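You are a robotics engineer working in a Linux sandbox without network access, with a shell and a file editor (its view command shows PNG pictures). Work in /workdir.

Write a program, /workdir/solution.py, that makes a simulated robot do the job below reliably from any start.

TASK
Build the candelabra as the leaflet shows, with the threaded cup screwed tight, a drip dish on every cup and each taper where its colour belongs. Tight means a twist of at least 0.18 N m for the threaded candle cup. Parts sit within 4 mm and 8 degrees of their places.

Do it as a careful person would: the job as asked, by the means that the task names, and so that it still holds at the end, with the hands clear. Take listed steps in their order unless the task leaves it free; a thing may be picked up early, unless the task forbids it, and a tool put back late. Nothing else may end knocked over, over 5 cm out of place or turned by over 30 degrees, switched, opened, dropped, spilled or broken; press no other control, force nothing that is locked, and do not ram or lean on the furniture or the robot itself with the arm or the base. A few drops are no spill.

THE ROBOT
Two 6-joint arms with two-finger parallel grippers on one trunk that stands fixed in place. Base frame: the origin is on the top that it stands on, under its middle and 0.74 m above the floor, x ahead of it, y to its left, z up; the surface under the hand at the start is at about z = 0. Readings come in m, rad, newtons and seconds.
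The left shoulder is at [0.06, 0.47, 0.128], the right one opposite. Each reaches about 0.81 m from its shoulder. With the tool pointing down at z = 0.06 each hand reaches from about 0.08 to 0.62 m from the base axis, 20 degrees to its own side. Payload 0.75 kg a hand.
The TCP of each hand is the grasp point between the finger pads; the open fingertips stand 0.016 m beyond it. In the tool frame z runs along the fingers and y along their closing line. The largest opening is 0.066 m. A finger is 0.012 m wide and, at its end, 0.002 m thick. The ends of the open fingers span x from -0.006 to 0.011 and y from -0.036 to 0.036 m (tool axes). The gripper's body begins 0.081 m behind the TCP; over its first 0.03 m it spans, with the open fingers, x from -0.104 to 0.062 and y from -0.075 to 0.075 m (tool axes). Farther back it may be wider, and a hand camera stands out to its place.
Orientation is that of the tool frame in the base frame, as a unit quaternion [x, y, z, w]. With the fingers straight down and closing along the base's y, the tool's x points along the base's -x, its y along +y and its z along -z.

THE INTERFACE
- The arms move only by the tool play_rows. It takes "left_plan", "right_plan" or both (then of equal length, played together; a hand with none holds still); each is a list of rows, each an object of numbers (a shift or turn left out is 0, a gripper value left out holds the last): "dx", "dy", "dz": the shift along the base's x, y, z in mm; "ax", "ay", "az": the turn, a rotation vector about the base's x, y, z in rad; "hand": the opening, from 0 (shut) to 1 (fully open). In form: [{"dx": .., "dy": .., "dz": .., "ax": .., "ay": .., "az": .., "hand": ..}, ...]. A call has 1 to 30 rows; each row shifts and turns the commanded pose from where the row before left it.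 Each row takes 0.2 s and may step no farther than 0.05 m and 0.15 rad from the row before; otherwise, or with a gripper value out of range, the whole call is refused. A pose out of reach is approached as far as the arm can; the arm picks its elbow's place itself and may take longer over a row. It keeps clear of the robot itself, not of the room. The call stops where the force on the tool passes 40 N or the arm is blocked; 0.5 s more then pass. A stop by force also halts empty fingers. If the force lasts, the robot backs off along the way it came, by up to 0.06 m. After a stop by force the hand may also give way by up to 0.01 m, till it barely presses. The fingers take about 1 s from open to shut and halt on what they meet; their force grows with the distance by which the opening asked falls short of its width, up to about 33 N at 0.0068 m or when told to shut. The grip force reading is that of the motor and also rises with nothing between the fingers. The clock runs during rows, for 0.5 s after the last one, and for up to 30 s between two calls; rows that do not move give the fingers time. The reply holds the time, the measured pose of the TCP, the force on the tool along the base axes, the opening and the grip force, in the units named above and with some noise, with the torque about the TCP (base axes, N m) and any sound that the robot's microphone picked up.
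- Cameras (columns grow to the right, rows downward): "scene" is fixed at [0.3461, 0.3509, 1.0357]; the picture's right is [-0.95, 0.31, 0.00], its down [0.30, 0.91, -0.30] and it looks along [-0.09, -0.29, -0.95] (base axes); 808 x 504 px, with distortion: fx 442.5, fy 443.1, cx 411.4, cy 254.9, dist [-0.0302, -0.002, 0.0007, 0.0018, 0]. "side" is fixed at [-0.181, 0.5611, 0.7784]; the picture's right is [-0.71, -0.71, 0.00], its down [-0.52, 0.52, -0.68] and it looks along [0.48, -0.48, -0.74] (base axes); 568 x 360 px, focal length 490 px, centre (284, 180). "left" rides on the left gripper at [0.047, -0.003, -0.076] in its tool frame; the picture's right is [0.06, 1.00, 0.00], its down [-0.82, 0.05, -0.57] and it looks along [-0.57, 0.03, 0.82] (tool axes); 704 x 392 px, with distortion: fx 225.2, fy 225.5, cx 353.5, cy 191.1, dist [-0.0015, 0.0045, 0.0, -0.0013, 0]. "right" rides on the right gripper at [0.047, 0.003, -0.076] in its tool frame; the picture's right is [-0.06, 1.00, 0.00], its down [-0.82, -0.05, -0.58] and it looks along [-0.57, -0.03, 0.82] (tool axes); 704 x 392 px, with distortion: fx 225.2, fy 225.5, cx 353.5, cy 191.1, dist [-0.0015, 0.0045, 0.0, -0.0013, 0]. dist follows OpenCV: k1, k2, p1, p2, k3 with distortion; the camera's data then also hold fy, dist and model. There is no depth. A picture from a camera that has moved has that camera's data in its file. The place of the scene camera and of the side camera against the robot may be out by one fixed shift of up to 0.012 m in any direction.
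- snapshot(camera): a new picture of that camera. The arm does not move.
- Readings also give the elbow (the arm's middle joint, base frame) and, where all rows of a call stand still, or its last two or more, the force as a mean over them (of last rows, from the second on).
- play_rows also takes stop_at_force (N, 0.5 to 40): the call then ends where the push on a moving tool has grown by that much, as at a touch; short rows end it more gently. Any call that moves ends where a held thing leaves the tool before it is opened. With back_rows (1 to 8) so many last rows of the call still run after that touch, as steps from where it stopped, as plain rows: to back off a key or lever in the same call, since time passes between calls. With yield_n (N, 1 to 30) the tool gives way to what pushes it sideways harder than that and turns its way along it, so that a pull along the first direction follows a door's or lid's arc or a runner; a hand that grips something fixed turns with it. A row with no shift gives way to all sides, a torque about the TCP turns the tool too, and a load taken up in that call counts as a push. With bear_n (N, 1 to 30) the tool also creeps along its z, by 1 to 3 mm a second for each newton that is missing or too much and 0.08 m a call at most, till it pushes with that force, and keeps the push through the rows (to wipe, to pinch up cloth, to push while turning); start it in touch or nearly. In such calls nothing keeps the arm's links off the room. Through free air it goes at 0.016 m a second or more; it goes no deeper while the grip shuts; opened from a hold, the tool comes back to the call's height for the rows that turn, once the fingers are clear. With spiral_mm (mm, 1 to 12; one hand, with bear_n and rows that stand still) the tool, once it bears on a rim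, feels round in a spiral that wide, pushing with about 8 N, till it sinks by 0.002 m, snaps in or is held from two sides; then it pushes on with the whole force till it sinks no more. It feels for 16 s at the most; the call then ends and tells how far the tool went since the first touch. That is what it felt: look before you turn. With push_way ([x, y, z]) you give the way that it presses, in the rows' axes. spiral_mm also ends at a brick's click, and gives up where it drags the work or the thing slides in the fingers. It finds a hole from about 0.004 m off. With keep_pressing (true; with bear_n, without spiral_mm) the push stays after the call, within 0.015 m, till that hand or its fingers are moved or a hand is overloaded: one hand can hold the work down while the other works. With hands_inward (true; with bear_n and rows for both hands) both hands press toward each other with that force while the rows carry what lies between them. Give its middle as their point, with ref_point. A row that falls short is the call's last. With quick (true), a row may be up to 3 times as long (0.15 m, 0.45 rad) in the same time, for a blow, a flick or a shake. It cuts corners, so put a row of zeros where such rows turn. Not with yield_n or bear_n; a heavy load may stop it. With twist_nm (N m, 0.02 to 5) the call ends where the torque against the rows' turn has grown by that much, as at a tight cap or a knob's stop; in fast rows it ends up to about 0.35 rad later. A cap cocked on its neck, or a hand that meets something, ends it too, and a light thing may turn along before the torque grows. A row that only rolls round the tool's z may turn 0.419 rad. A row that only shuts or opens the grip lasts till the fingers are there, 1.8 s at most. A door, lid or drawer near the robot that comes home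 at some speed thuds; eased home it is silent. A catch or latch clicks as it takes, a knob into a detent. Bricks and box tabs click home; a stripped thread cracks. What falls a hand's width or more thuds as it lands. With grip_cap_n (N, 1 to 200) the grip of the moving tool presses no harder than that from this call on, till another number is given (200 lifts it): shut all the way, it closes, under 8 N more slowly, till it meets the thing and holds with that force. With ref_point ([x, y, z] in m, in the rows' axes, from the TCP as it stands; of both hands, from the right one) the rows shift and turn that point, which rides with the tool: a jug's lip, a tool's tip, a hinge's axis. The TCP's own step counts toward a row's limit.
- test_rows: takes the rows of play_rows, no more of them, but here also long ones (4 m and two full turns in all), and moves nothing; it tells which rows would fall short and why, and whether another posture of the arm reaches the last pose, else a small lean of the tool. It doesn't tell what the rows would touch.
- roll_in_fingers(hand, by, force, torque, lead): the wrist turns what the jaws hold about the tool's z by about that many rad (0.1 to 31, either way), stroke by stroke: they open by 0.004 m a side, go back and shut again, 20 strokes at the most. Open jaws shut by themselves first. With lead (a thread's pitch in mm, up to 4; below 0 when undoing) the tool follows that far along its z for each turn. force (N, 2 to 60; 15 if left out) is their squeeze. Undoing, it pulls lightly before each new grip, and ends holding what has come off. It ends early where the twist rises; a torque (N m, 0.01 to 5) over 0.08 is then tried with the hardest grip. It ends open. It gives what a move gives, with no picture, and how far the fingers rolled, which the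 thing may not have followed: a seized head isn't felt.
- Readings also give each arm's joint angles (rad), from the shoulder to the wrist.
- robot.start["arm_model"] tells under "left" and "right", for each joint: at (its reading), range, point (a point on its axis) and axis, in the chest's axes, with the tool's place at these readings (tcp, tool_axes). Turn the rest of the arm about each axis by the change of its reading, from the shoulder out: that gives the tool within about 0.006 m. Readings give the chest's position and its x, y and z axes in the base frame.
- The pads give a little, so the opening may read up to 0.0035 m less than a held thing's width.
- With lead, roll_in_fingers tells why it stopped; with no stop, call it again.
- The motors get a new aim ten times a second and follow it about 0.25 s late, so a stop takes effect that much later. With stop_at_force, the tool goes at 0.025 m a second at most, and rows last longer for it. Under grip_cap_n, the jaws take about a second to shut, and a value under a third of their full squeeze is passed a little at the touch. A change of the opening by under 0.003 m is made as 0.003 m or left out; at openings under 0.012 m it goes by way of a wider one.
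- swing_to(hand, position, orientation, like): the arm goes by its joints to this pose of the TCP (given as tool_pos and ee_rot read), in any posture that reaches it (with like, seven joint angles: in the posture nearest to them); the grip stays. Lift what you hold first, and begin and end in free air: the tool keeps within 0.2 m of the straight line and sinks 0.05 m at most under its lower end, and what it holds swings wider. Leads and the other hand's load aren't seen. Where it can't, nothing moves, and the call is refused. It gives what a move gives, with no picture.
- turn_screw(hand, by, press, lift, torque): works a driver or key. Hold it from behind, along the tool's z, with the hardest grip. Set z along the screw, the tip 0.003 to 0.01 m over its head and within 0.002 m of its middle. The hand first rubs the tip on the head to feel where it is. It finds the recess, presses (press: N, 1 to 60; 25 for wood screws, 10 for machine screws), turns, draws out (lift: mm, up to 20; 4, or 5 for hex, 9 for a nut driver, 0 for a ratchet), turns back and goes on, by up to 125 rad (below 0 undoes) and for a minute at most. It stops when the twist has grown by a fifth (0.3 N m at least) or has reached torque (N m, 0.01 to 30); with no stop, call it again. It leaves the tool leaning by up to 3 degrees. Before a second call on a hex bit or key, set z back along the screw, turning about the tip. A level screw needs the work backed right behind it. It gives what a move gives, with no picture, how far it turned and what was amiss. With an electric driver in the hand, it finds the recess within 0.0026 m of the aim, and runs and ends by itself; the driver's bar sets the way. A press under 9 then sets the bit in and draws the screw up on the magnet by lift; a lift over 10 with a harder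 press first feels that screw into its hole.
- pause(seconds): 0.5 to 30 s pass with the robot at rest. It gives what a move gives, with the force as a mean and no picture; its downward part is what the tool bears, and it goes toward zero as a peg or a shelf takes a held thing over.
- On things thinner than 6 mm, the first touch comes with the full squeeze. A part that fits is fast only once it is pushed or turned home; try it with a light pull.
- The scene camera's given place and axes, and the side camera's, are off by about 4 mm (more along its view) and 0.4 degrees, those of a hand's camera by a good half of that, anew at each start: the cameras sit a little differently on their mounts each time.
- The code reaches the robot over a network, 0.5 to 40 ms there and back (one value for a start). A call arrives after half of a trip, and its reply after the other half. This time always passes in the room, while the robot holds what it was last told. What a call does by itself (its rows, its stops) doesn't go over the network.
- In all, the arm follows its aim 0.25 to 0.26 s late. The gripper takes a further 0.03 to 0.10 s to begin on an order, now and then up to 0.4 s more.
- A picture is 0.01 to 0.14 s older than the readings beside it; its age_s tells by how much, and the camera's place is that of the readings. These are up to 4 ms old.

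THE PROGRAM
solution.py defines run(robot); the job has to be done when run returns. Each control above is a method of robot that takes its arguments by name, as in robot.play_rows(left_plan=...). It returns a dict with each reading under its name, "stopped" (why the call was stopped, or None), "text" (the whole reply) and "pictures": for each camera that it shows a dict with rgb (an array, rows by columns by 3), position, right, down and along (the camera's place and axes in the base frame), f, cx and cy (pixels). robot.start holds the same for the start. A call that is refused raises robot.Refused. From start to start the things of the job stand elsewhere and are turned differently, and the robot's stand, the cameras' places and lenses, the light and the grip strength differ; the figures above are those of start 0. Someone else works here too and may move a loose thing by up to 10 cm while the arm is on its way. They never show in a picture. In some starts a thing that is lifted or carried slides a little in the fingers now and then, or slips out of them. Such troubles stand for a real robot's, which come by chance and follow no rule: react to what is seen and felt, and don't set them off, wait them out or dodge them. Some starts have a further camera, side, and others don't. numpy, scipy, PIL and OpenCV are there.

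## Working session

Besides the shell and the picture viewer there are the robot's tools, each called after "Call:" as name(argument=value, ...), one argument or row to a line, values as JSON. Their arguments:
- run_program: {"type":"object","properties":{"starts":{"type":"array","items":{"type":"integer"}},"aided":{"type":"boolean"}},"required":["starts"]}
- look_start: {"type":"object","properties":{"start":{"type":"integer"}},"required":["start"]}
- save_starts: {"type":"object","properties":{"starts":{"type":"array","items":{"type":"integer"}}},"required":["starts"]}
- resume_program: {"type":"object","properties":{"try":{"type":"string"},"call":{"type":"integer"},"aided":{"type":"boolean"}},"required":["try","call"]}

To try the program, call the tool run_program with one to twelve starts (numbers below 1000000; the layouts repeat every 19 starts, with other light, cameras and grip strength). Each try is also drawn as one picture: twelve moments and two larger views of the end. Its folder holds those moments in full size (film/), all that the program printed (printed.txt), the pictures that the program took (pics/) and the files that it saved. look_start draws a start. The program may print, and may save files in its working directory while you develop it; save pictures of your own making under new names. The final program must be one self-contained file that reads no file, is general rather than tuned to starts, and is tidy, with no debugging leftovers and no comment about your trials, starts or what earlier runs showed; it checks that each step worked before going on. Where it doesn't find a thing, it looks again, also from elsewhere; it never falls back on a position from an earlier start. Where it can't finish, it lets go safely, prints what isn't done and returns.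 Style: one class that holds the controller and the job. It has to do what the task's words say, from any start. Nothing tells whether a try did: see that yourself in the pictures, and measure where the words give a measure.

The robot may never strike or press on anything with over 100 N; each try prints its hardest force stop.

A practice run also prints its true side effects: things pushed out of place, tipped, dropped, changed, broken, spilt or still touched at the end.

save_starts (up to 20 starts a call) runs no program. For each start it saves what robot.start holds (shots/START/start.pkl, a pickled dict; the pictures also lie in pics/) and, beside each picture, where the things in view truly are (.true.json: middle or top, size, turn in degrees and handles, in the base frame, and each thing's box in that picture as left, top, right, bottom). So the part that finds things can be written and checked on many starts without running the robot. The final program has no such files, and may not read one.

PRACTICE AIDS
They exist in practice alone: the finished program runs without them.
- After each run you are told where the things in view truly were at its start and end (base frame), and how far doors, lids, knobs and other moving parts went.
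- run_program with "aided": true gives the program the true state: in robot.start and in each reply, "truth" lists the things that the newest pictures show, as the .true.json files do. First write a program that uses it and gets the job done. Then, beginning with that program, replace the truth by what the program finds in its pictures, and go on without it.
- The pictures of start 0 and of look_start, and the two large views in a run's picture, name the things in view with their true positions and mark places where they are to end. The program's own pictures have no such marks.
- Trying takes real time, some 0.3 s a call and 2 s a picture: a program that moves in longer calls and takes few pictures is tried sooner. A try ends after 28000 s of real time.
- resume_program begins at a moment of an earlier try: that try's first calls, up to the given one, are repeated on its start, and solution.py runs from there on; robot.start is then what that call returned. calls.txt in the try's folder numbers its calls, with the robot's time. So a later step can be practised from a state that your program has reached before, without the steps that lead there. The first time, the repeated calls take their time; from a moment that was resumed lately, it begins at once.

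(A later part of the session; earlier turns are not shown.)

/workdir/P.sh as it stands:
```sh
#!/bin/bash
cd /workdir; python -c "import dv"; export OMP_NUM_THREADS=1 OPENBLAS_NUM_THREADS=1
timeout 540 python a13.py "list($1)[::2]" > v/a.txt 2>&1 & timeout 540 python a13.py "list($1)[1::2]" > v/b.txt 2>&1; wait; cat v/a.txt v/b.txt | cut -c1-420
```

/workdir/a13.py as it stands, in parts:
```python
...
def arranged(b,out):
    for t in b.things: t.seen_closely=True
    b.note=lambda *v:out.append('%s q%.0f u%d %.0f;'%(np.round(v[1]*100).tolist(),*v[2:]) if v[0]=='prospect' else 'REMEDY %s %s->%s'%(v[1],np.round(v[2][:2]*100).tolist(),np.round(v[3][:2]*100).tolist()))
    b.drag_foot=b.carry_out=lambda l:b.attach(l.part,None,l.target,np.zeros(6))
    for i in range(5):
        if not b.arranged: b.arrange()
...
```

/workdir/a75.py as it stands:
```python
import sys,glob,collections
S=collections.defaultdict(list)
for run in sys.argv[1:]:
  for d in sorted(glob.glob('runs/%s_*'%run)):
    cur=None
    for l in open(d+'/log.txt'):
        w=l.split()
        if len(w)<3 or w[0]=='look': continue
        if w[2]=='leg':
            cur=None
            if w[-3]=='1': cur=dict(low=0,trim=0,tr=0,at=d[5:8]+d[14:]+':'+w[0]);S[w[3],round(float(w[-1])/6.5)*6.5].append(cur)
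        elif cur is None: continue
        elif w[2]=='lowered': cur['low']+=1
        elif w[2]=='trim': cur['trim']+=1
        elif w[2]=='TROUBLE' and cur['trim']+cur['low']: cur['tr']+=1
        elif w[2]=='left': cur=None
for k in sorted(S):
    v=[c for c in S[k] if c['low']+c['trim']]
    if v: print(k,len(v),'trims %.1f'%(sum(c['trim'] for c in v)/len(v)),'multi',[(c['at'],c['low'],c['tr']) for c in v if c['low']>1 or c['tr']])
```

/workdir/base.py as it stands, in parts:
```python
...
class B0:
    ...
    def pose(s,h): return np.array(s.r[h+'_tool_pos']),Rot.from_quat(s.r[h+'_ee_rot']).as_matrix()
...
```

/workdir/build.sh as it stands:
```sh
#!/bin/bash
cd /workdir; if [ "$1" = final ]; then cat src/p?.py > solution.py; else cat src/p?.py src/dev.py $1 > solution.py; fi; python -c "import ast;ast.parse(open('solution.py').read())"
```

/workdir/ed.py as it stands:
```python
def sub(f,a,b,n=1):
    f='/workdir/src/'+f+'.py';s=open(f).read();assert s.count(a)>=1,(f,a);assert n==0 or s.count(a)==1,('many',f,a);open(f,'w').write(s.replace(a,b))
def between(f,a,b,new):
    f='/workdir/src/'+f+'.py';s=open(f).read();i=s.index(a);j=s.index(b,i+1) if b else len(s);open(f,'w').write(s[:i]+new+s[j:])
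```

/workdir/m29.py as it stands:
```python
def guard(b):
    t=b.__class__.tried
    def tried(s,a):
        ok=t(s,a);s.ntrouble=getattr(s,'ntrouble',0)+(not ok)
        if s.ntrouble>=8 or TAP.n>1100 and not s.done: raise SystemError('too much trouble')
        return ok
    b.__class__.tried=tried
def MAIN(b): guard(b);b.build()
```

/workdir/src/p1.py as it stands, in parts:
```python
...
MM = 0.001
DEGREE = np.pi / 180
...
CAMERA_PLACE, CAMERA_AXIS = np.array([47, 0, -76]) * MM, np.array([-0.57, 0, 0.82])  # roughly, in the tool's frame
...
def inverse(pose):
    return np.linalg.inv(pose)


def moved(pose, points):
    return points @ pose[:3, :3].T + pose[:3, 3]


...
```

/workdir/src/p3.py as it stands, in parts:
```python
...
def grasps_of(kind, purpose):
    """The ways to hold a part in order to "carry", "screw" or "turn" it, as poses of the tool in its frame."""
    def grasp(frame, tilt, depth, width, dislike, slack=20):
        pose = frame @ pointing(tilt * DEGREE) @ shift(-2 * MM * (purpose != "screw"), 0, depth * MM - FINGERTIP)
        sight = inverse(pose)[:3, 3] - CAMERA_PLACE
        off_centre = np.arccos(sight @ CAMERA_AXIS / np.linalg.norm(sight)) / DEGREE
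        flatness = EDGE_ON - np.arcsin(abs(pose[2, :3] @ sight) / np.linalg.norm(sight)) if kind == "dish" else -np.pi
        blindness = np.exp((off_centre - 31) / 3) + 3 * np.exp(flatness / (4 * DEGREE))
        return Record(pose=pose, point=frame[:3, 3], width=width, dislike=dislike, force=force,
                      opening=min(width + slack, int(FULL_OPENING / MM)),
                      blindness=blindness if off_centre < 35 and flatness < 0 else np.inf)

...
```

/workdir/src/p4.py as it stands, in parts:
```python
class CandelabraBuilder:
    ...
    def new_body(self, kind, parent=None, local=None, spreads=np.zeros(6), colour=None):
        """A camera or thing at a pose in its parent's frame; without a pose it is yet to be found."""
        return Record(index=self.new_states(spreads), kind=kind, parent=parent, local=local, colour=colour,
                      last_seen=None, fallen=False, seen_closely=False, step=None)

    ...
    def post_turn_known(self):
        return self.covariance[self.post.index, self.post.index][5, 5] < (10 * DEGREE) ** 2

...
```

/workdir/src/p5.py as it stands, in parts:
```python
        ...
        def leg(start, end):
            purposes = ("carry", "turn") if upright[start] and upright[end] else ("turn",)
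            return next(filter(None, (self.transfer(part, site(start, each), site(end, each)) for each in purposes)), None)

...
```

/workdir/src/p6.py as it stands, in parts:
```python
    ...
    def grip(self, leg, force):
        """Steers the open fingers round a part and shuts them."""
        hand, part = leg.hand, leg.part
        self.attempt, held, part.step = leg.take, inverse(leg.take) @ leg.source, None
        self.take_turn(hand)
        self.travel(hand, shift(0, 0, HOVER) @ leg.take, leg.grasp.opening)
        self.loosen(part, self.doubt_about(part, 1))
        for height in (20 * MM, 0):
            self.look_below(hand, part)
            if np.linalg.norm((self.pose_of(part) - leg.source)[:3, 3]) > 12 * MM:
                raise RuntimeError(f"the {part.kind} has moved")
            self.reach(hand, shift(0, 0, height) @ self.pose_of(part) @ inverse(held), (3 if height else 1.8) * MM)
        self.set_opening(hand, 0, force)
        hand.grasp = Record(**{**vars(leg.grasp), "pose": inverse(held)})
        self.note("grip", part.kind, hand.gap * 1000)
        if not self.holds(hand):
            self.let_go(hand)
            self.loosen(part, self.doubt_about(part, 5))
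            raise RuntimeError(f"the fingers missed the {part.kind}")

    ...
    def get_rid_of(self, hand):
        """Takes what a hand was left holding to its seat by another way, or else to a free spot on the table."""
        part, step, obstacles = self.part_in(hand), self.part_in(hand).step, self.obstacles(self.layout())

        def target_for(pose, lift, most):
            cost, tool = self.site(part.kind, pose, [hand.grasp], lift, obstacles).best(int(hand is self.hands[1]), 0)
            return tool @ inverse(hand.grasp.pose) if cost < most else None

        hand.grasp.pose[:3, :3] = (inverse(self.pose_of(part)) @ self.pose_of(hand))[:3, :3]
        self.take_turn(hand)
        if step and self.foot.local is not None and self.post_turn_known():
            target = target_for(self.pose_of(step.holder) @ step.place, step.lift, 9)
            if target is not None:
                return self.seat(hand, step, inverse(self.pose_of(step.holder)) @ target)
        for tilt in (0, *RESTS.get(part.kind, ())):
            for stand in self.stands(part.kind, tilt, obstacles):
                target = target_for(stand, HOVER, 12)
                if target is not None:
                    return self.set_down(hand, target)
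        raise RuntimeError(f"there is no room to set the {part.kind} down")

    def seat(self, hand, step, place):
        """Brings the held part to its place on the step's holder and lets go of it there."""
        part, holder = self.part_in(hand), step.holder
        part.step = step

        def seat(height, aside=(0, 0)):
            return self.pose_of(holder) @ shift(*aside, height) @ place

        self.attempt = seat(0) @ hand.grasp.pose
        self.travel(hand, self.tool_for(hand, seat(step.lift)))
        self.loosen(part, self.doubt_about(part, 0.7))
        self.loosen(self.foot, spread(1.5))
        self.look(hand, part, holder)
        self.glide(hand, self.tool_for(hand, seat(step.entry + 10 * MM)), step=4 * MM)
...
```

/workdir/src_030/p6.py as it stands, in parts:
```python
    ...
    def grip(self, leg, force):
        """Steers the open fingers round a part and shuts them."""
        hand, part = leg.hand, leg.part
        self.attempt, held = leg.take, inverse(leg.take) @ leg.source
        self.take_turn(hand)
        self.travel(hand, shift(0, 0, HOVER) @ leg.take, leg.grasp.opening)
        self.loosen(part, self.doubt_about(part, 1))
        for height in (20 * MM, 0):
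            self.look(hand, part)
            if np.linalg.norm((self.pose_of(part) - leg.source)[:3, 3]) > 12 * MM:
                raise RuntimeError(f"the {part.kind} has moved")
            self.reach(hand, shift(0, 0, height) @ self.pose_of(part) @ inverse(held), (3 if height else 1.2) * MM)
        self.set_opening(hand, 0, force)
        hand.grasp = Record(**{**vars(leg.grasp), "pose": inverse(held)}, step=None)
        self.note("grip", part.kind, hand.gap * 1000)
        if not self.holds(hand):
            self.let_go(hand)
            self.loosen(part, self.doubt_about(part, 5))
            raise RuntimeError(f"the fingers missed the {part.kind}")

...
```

```bash
cd /workdir && sed -n 75,90p src/p1.py; cat > a85.py <<'E'
from dv import *
for kind,purpose in (('taper','carry'),('taper','turn'),('dish','carry'),('bead','carry'),('collar','carry'),('cup','screw')):
    print(kind,purpose)
    for g in grasps_of(kind,purpose):
        def off(z):
            s=moved(inverse(g.pose),[0,0,z*MM])-CAMERA_PLACE
            return np.arccos(s@CAMERA_AXIS/np.linalg.norm(s))/DEGREE*np.sign(np.cross(CAMERA_AXIS,s)[1])
        if g.blindness<30: print('  h%.0f tilt %.0f off0 %.0f off-15 %.0f off-30 %.0f blind %.2f dislike %.2f'%(g.point[2]*1e3,np.degrees(np.arccos(-g.pose[2,2]))*-np.sign(g.pose[2,0]),off(0),off(-15),off(-30),g.blindness,g.dislike))
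E
python a85.py; python a75.py 031 032 033 | grep taper | cut -c1-300
```

```text
         "bead": (39, (12,), 8, 11), "collar": (43, (6.5,), 3.5, 3.5), "cup": (27, (37,), 9, 11),
         "dish": (53, (7.5,), 3.5, 3.5), "taper": (19, (62, 48, 80, 100), 14, 6)}
GRIP_FORCE, HARDEST_GRIP = 20, 200
HOVER = 60 * MM
AMPLE_ROOM = 35 * MM  # with so much round it, an arm goes at full speed
RISKY_COST = 7.0  # of a transfer that an error of a few mm could make impossible
BEST_STAND = (0.29, 0.03)  # where both hands reach all round the candelabra
SNUG_TORQUE, TIGHT_TORQUE = 0.16, 0.27  # N m; tight is well over the 0.18 asked for, to cover the reading's error
THREAD_LEAD = 0.2 * MM  # for each rad


def shift(x, y, z):
    pose = np.eye(4)
    pose[:3, 3] = x, y, z
    return pose

taper carry
  h62 tilt -20 off0 9 off-15 10 off-30 10 blind 0.00 dislike 1.96
  h62 tilt 0 off0 17 off-15 19 off-30 20 blind 0.01 dislike 0.36
  h62 tilt 15 off0 23 off-15 26 off-30 28 blind 0.07 dislike 0.00
  h62 tilt 27 off0 28 off-15 31 off-30 34 blind 0.34 dislike 0.23
  h62 tilt 40 off0 33 off-15 37 off-30 40 blind 1.69 dislike 1.00
  h62 tilt 46 off0 35 off-15 39 off-30 43 blind 3.46 dislike 1.54
  h48 tilt -20 off0 9 off-15 9 off-30 10 blind 0.00 dislike 2.16
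  h48 tilt 0 off0 15 off-15 17 off-30 19 blind 0.01 dislike 0.56
  h48 tilt 15 off0 20 off-15 23 off-30 26 blind 0.03 dislike 0.20
  h48 tilt 27 off0 24 off-15 28 off-30 31 blind 0.10 dislike 0.43
  h48 tilt 40 off0 28 off-15 33 off-30 37 blind 0.36 dislike 1.20
  h48 tilt 46 off0 30 off-15 35 off-30 40 blind 0.62 dislike 1.74
  h48 tilt 52 off0 31 off-15 37 off-30 42 blind 1.04 dislike 2.39
  h80 tilt -20 off0 10 off-15 10 off-30 11 blind 0.00 dislike 2.36
  h80 tilt 0 off0 19 off-15 20 off-30 22 blind 0.02 dislike 0.76
  h80 tilt 15 off0 26 off-15 28 off-30 30 blind 0.19 dislike 0.40
  h80 tilt 27 off0 32 off-15 34 off-30 37 blind 1.22 dislike 0.63
  h100 tilt -20 off0 11 off-15 11 off-30 11 blind 0.00 dislike 2.56
  h100 tilt 0 off0 21 off-15 22 off-30 23 blind 0.03 dislike 0.96
  h100 tilt 15 off0 29 off-15 30 off-30 32 blind 0.46 dislike 0.60
taper turn
  h62 tilt 35 off0 31 off-15 35 off-30 38 blind 1.00 dislike 0.20
  h62 tilt 35 off0 31 off-15 35 off-30 38 blind 1.02 dislike 1.20
  h62 tilt 45 off0 34 off-15 39 off-30 42 blind 3.11 dislike 0.00
  h62 tilt 45 off0 34 off-15 39 off-30 42 blind 3.12 dislike 1.00
  h62 tilt 135 off0 33 off-15 52 off-30 79 blind 2.19 dislike 1.80
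  h62 tilt 135 off0 33 off-15 50 off-30 75 blind 2.26 dislike 2.80
  h62 tilt -0 off0 -27 off-15 -44 off-30 -63 blind 0.29 dislike 2.70
  h62 tilt -0 off0 -24 off-15 -40 off-30 -59 blind 0.11 dislike 3.70
  h62 tilt -35 off0 5 off-15 5 off-30 5 blind 0.00 dislike 0.20
  h62 tilt -35 off0 6 off-15 5 off-30 5 blind 0.00 dislike 1.20
  h62 tilt -45 off0 3 off-15 -3 off-30 -3 blind 0.00 dislike 0.00
  h62 tilt -45 off0 3 off-15 3 off-30 -3 blind 0.00 dislike 1.00
  h62 tilt -55 off0 -5 off-15 -6 off-30 -7 blind 0.00 dislike 0.20
  h62 tilt -55 off0 -4 off-15 -5 off-30 -6 blind 0.00 dislike 1.20
  h62 tilt -70 off0 -10 off-15 -12 off-30 -14 blind 0.00 dislike 0.50
  h62 tilt -70 off0 -9 off-15 -11 off-30 -13 blind 0.00 dislike 1.50
  h62 tilt -90 off0 -17 off-15 -20 off-30 -23 blind 0.01 dislike 0.90
  h62 tilt -90 off0 -16 off-15 -19 off-30 -22 blind 0.01 dislike 1.90
  h62 tilt -110 off0 -23 off-15 -28 off-30 -33 blind 0.08 dislike 1.30
  h62 tilt -110 off0 -22 off-15 -27 off-30 -32 blind 0.05 dislike 2.30
  h62 tilt -135 off0 -30 off-15 -38 off-30 -44 blind 0.70 dislike 1.80
  h62 tilt -135 off0 -28 off-15 -36 off-30 -43 blind 0.42 dislike 2.80
  h62 tilt -180 off0 -27 off-15 -44 off-30 -63 blind 0.29 dislike 2.70
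  h62 tilt -180 off0 -24 off-15 -40 off-30 -59 blind 0.11 dislike 3.70
dish carry
  h8 tilt -20 off0 9 off-15 10 off-30 10 blind 0.00 dislike 3.24
  h8 tilt 0 off0 10 off-15 13 off-30 15 blind 0.00 dislike 1.00
  h8 tilt 15 off0 11 off-15 16 off-30 19 blind 0.00 dislike 0.16
  h8 tilt 27 off0 12 off-15 17 off-30 22 blind 0.01 dislike 0.01
  h8 tilt 40 off0 12 off-15 19 off-30 25 blind 0.25 dislike 0.36
  h8 tilt 46 off0 12 off-15 20 off-30 26 blind 1.08 dislike 0.71
bead carry
  h12 tilt -20 off0 8 off-15 9 off-30 10 blind 0.00 dislike 3.24
  h12 tilt 0 off0 10 off-15 13 off-30 15 blind 0.00 dislike 1.00
  h12 tilt 15 off0 12 off-15 16 off-30 20 blind 0.00 dislike 0.16
  h12 tilt 27 off0 12 off-15 18 off-30 23 blind 0.00 dislike 0.01
  h12 tilt 40 off0 13 off-15 20 off-30 26 blind 0.00 dislike 0.36
  h12 tilt 46 off0 14 off-15 21 off-30 28 blind 0.00 dislike 0.71
  h12 tilt 52 off0 14 off-15 22 off-30 29 blind 0.00 dislike 1.17
collar carry
  h7 tilt -20 off0 9 off-15 10 off-30 10 blind 0.00 dislike 3.24
  h7 tilt 0 off0 10 off-15 13 off-30 15 blind 0.00 dislike 1.00
  h7 tilt 15 off0 11 off-15 15 off-30 19 blind 0.00 dislike 0.16
  h7 tilt 27 off0 11 off-15 17 off-30 22 blind 0.00 dislike 0.01
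  h7 tilt 40 off0 12 off-15 18 off-30 24 blind 0.00 dislike 0.36
  h7 tilt 46 off0 12 off-15 19 off-30 26 blind 0.00 dislike 0.71
  h7 tilt 52 off0 12 off-15 20 off-30 27 blind 0.00 dislike 1.17
cup screw
  h37 tilt 0 off0 13 off-15 15 off-30 17 blind 0.00 dislike 0.00
('taper', 13.0) 48 trims 6.9 multi [('03110:524', 2, 0)]
('taper', 19.5) 3 trims 4.3 multi []
('taper', 26.0) 32 trims 6.7 multi [('03310:502', 2, 0), ('03313:623', 2, 0), ('03315:609', 3, 0), ('03317:498', 2, 0)]
('taper', 39.0) 32 trims 9.1 multi [('0310:531', 2, 0), ('0331:536', 3, 0), ('03312:550', 2, 0), ('03313:548', 2, 0), ('0333:577', 3, 0), ('0338:506', 3, 6)]
('taper', 45.5) 13 trims 35.5 multi [('0314:496', 26, 3), ('03312:422', 2, 0), ('0335:463', 4, 0)]
('taper', 52.0) 1 trims 5.0 multi [('03315:570', 2, 0)]
```

```bash
cd /workdir && cat > e_13.py <<'E'
from ed import *
sub('p3','''        sight = inverse(pose)[:3, 3] - CAMERA_PLACE
        off_centre = np.arccos(sight @ CAMERA_AXIS / np.linalg.norm(sight)) / DEGREE
''','''        sight, to_holder = moved(inverse(pose), np.array([[0, 0, 0], [0, 0, -15 * MM]])) - CAMERA_PLACE
        off_centre = np.arccos(to_holder @ CAMERA_AXIS / np.linalg.norm(to_holder)) / DEGREE
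''')
sub('p3','np.exp((off_centre - 31) / 3)','np.exp((off_centre - 32) / 2.5)')
sub('p3','off_centre < 35 and','off_centre < 38 and')
sub('p4','seen_closely=False, step=None)','seen_closely=False, step=None, seatings=0)')
sub('p6','''        if step and self.foot.local is not None and self.post_turn_known():''','''        if step and part.seatings < 2 and self.foot.local is not None and self.post_turn_known():''')
sub('p6','''        part.step = step

        def seat(''','''        part.step, part.seatings = step, part.seatings + 1

        def seat(''')
sub('p6','''        self.attempt, held, part.step = leg.take, inverse(leg.take) @ leg.source, None
''','''        self.attempt, held = leg.take, inverse(leg.take) @ leg.source
        part.step, part.seatings = None, 0
''')
E
python e_13.py; sed -i "s/q%.0f u%d %.0f;/q%.0f u%.2f %.0f;/" a13.py; ./P.sh 'range(19)'
```

```text
0 [25.0, 7.0] q0 u0.00 75; [25.0, 7.0] q1 u1.25 76; 23s
     lo:l15/2.5 be:l15/1.4 sh:l15/1.3 co:l15/1.0 cu:l55/2.0+l0/1.1 di:l27/3.8 di:r27/2.4 di:r15/1.5 di:r15/1.8+l15/2.9 di:r27/1.9 pi:r40/6.0[4s] cr:r40/5.0 bl:r40/5.7 bl:r27/2.4 pi:r15/0.8
2 [28.0, 6.0] q0 u0.00 77; [28.0, 6.0] q1 u1.00 77; 27s
     lo:l15/2.0 be:l15/1.8 sh:l15/1.4 co:l15/1.2 cu:l90/1.9+l-45/1.3+l0/1.1 di:l15/1.3 di:r15/2.9 di:l15/2.8 di:r15/1.5 di:r40/2.8 pi:r40/5.1 cr:r40/4.9 bl:r40/4.1 bl:r15/3.1 pi:r15/0.6
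4 [31.0, 7.0] q0 u0.00 78; [31.0, 7.0] q1 u2.25 79; 21s
     lo:l15/1.9 be:l15/0.9 sh:l15/1.5 co:l15/0.9 cu:l-45/1.7+l0/1.1 di:r15/1.2 di:l15/1.4 di:l40/5.9 di:r27/3.2 di:r46/4.9 cr:r40/5.1 pi:r46/6.7 pi:r27/2.2 bl:r15/0.4 bl:r15/0.8+l15/1.7
6 [31.0, -5.0] q0 u0.00 70; [31.0, -5.0] q1 u0.00 69; 19s
     lo:l27/3.5 be:l27/1.6 sh:l27/1.7 co:l27/1.3 cu:l-45/1.9+r27/1.7+r0/1.5 di:r15/1.4 di:r15/1.8 di:r15/1.3 di:l40/4.1 di:r0/3.6 bl:r27/3.2 cr:r15/1.5 pi:r27/3.7 bl:r15/0.6 pi:r15/0.3
8 [17.0, 5.0] q0 u0.00 76; [17.0, 5.0] q1 u1.00 76; [21.0, 5.0] q0 u0.00 76; [21.0, 5.0] q1 u0.00 69; REMEDY foot [17.0, 5.0]->[21.0, 5.0] [21.0, 5.0] q0 u0.00 76; [21.0, 5.0] q1 u0.00 69; 75s
     lo:l15/2.3 be:l27/1.5 sh:l15/1.6 co:l15/1.4 cu:l-45/1.7+l0/1.5 di:l15/1.1 di:r27/2.3 di:l40/3.8 di:r15/1.6 di:r27/2.0 cr:r40/5.2 bl:r15/2.1 bl:l27/1.5 pi:r27/1.4+l15/1.3[3s] pi:r15/0.7
10 [28.0, -1.0] q0 u11.00 20; [28.0, -1.0] q1 u0.00 76; [28.0, 3.0] q0 u0.00 74; [28.0, 3.0] q1 u0.00 71; REMEDY foot [28.0, -1.0]->[28.0, 3.0] [28.0, 3.0] q0 u0.00 74; [28.0, 3.0] q1 u0.00 71; 60s
     lo:l15/1.6 be:l15/1.1 sh:l15/1.9 co:l15/1.3 cu:l-45/1.7+l0/1.5 di:l15/1.1 di:r15/1.2 di:l40/3.2 di:r27/2.4 di:r27/2.4 cr:r40/4.8 pi:r27/5.2 pi:r27/1.6 bl:r15/0.5 bl:r27/1.9+l27/1.8
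12 [37.0, 6.0] q0 u0.00 76; [37.0, 6.0] q1 u10.00 29; 14s
     lo:l15/2.0 be:l15/1.0 sh:l15/1.2 co:l15/0.9 cu:l45/1.8+l0/2.1 di:l27/2.6 di:r27/1.6 di:l27/2.0 di:r27/1.4 di:r40/2.5 bl:r15/0.9+l15/1.6[4s] pi:r15/0.4+l15/1.0 pi:r-20/6.2 cr:r40/4.5 bl:r27/1.8
14 [42.0, 5.0] q0 u15.00 0; [42.0, 5.0] q1 u11.00 15; [34.0, 5.0] q0 u0.00 81; [34.0, 5.0] q1 u0.00 81; REMEDY foot [42.0, 5.0]->[34.0, 5.0] [34.0, 5.0] q0 u0.00 81; [34.0, 5.0] q1 u0.00 81; 43s
     lo:l15/1.8 be:l15/0.9 sh:l15/1.3 co:l15/0.9 cu:l90/4.4+l-45/2.0+l0/1.9 di:r15/1.2 di:l15/1.2 di:r46/5.7 di:r27/2.4 di:r46/5.0 cr:r40/5.0 pi:r40/4.6 pi:r27/1.9 bl:r15/0.4 bl:r15/0.8+l15/1.2
16 [23.0, -6.0] q0 u15.00 0; [23.0, -6.0] q1 u0.00 67; 7s
     lo:l27/2.5 be:l27/1.4 sh:l15/3.1 co:l27/1.8 cu:l-45/2.3+r27/1.5+r0/1.3 di:r15/1.1 di:r15/2.9 di:r27/1.8 di:r15/3.5 di:r27/1.4 bl:l27/2.1 cr:r15/1.4 pi:r15/2.6 pi:r15/1.9 bl:r15/0.3
18 [27.0, -4.0] q0 u15.00 0; [27.0, -4.0] q1 u0.00 76; 12s
     lo:l15/2.2 be:l27/1.8 sh:l15/2.4 co:l15/1.9 cu:l55/2.7+r27/3.0+r0/1.4 di:r15/2.2 di:r27/1.3 di:r15/2.2 di:r15/1.9 di:r27/2.7 cr:r15/3.1 pi:r15/1.9 pi:l15/1.1+l40/3.7 bl:r15/1.0 bl:l15/0.5
1 [33.0, 8.0] q0 u6.00 49; [33.0, 8.0] q1 u0.00 86; 17s
     lo:l15/2.3 be:l40/2.1 sh:l15/1.3 co:l15/0.8 cu:l90/4.9+l-45/3.2+l0/1.1 di:r15/1.3 di:l40/3.5 di:r40/4.1 di:r27/4.6 di:r40/3.6 cr:r40/5.1 pi:r40/4.3 pi:r27/3.6 bl:r15/0.5 bl:r15/0.6+l15/1.0
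3 [30.0, 0.0] q0 u11.00 14; [30.0, 0.0] q1 u11.00 15; [30.0, 4.0] q0 u6.00 38; [30.0, 4.0] q1 u0.00 74; REMEDY foot [30.0, 0.0]->[30.0, 4.0] [30.0, 4.0] q0 u6.00 38; [30.0, 4.0] q1 u0.00 74; 41s
     lo:l15/2.1 be:l52/6.0 sh:l15/1.5 co:l15/1.1 cu:l-45/1.2+l0/1.4 di:l15/4.2 di:r15/1.1 di:r27/3.1 di:r40/4.3 di:r27/1.7 bl:r15/1.3+l15/1.3[6s] pi:r27/2.7 pi:r15/2.8 cr:r27/1.9 bl:r15/0.4
5 [31.0, 12.0] q0 u0.00 81; [31.0, 12.0] q1 u12.00 12; 13s
     lo:l15/1.6 be:l15/2.4 sh:l27/2.4 co:l15/1.5 cu:l-45/1.2+l0/0.9 di:l27/1.8 di:r15/1.4 di:l40/3.5 di:r15/2.5+l15/1.8[3s] di:r40/3.3 pi:r15/0.4+l15/1.1 pi:r40/5.8 cr:r40/5.0 bl:r15/0.7+l15/0.9 bl:r15/0.8
7 [23.0, 6.0] q0 u0.25 93; [23.0, 6.0] q1 u0.00 92; 33s
     lo:l40/3.6+l15/1.9 be:r40/2.5 sh:l15/2.1 co:l15/1.1 cu:l-70/2.5+l55/2.9+l0/1.2 di:l40/6.9[11s] di:r27/2.5 di:r15/1.6 di:r27/2.7+l27/1.6[3s] di:r46/4.2 pi:r40/5.6 cr:r40/5.3 bl:l15/3.3 bl:r27/1.9 pi:r15/0.8
9 [31.0, -6.0] q0 u0.00 70; [31.0, -6.0] q1 u11.00 19; 12s
     lo:l27/3.3 be:l27/1.2 sh:l27/2.3 co:r27/1.8 cu:l90/3.0+l-45/1.7+r0/2.5 di:r15/2.1 di:r15/1.3 di:r15/2.5 di:r27/2.6 di:l46/4.5 bl:r27/2.9 cr:r15/1.4 pi:r27/1.6 pi:r15/0.9 bl:r15/0.3
11 [26.0, 13.0] q0 u0.00 83; [26.0, 13.0] q1 u0.00 84; 17s
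     lo:l15/1.7 be:l46/3.5 sh:l15/2.2 co:l27/2.0 cu:l45/5.0+l0/0.8 di:l15/2.1 di:l27/2.2 di:r27/1.5 di:l15/2.7 di:r40/3.1 cr:r40/6.0 pi:l40/5.6 bl:r40/5.7 bl:r40/5.3 pi:r27/1.8
13 [32.0, 12.0] q0 u10.00 34; [32.0, 12.0] q1 u0.25 96; [32.0, 12.0] q0 u10.00 34; [32.0, 12.0] q1 u0.00 86; REMEDY dish [16.0, 10.0]->[40.0, 32.0] [32.0, 12.0] q0 u10.00 34; [32.0, 12.0] q1 u0.00 86; 66s
     lo:l15/3.2 be:r46/3.9 sh:l15/1.2 co:l15/1.3 cu:l90/1.9+l-45/2.3+l0/1.0 di:l15/1.3 di:r27/2.8 di:l27/2.1 di:r27/1.3 di:r40/3.3 pi:r15/0.5+l15/0.7[3s] bl:r15/0.5+l15/0.8[3s] bl:r15/1.0+l15/0.9 cr:r40/4.9 pi:r27/1.7
15 [36.0, 8.0] q0 u9.00 31; [36.0, 8.0] q1 u0.25 98; [36.0, 8.0] q0 u9.00 31; [36.0, 8.0] q1 u0.00 89; REMEDY bead [48.0, 7.0]->[46.0, 28.0] [36.0, 8.0] q0 u9.00 31; [36.0, 8.0] q1 u0.00 89; 62s
     lo:l0/1.6+l15/1.9 be:l15/0.9 sh:l15/1.2 co:l15/0.9 cu:l-45/2.3+l0/1.4 di:l27/2.5 di:l27/2.2 di:r15/1.6+l27/1.5[5s] di:r27/1.4 di:r40/2.7 pi:r15/0.4+l15/0.9[3s] bl:r15/0.4+l15/1.7[3s] bl:r15/1.6+l15/1.0 pi:r-20/6.2 cr:r15/0.4+l15/1.2
17 [17.0, 4.0] q0 u11.00 17; [17.0, 4.0] q1 u11.00 16; [21.0, 4.0] q0 u0.25 86; [21.0, 4.0] q1 u0.00 81; REMEDY foot [17.0, 4.0]->[21.0, 4.0] [21.0, 4.0] q0 u0.25 86; [21.0, 4.0] q1 u0.00 81; 97s
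     lo:l15/1.9 be:l15/1.6 sh:l27/2.1 co:l15/1.5 cu:l-55/5.9+l0/1.7 di:r15/1.2 di:r27/2.0+l27/2.4[8s] di:r27/2.6 di:r27/6.5[4s] di:r27/2.4 cr:r27/5.8 pi:l15/4.7 pi:r27/2.2 bl:l15/2.0 bl:r15/0.5
```

```bash
cd /workdir && ./build.sh m29.py && rm -rf src_034 && cp -r src src_034 && df -h /workdir | tail -1 && du -sh runs
```

```text
/dev/vda        252G   13G   70G  15% /
9.8G	runs
```

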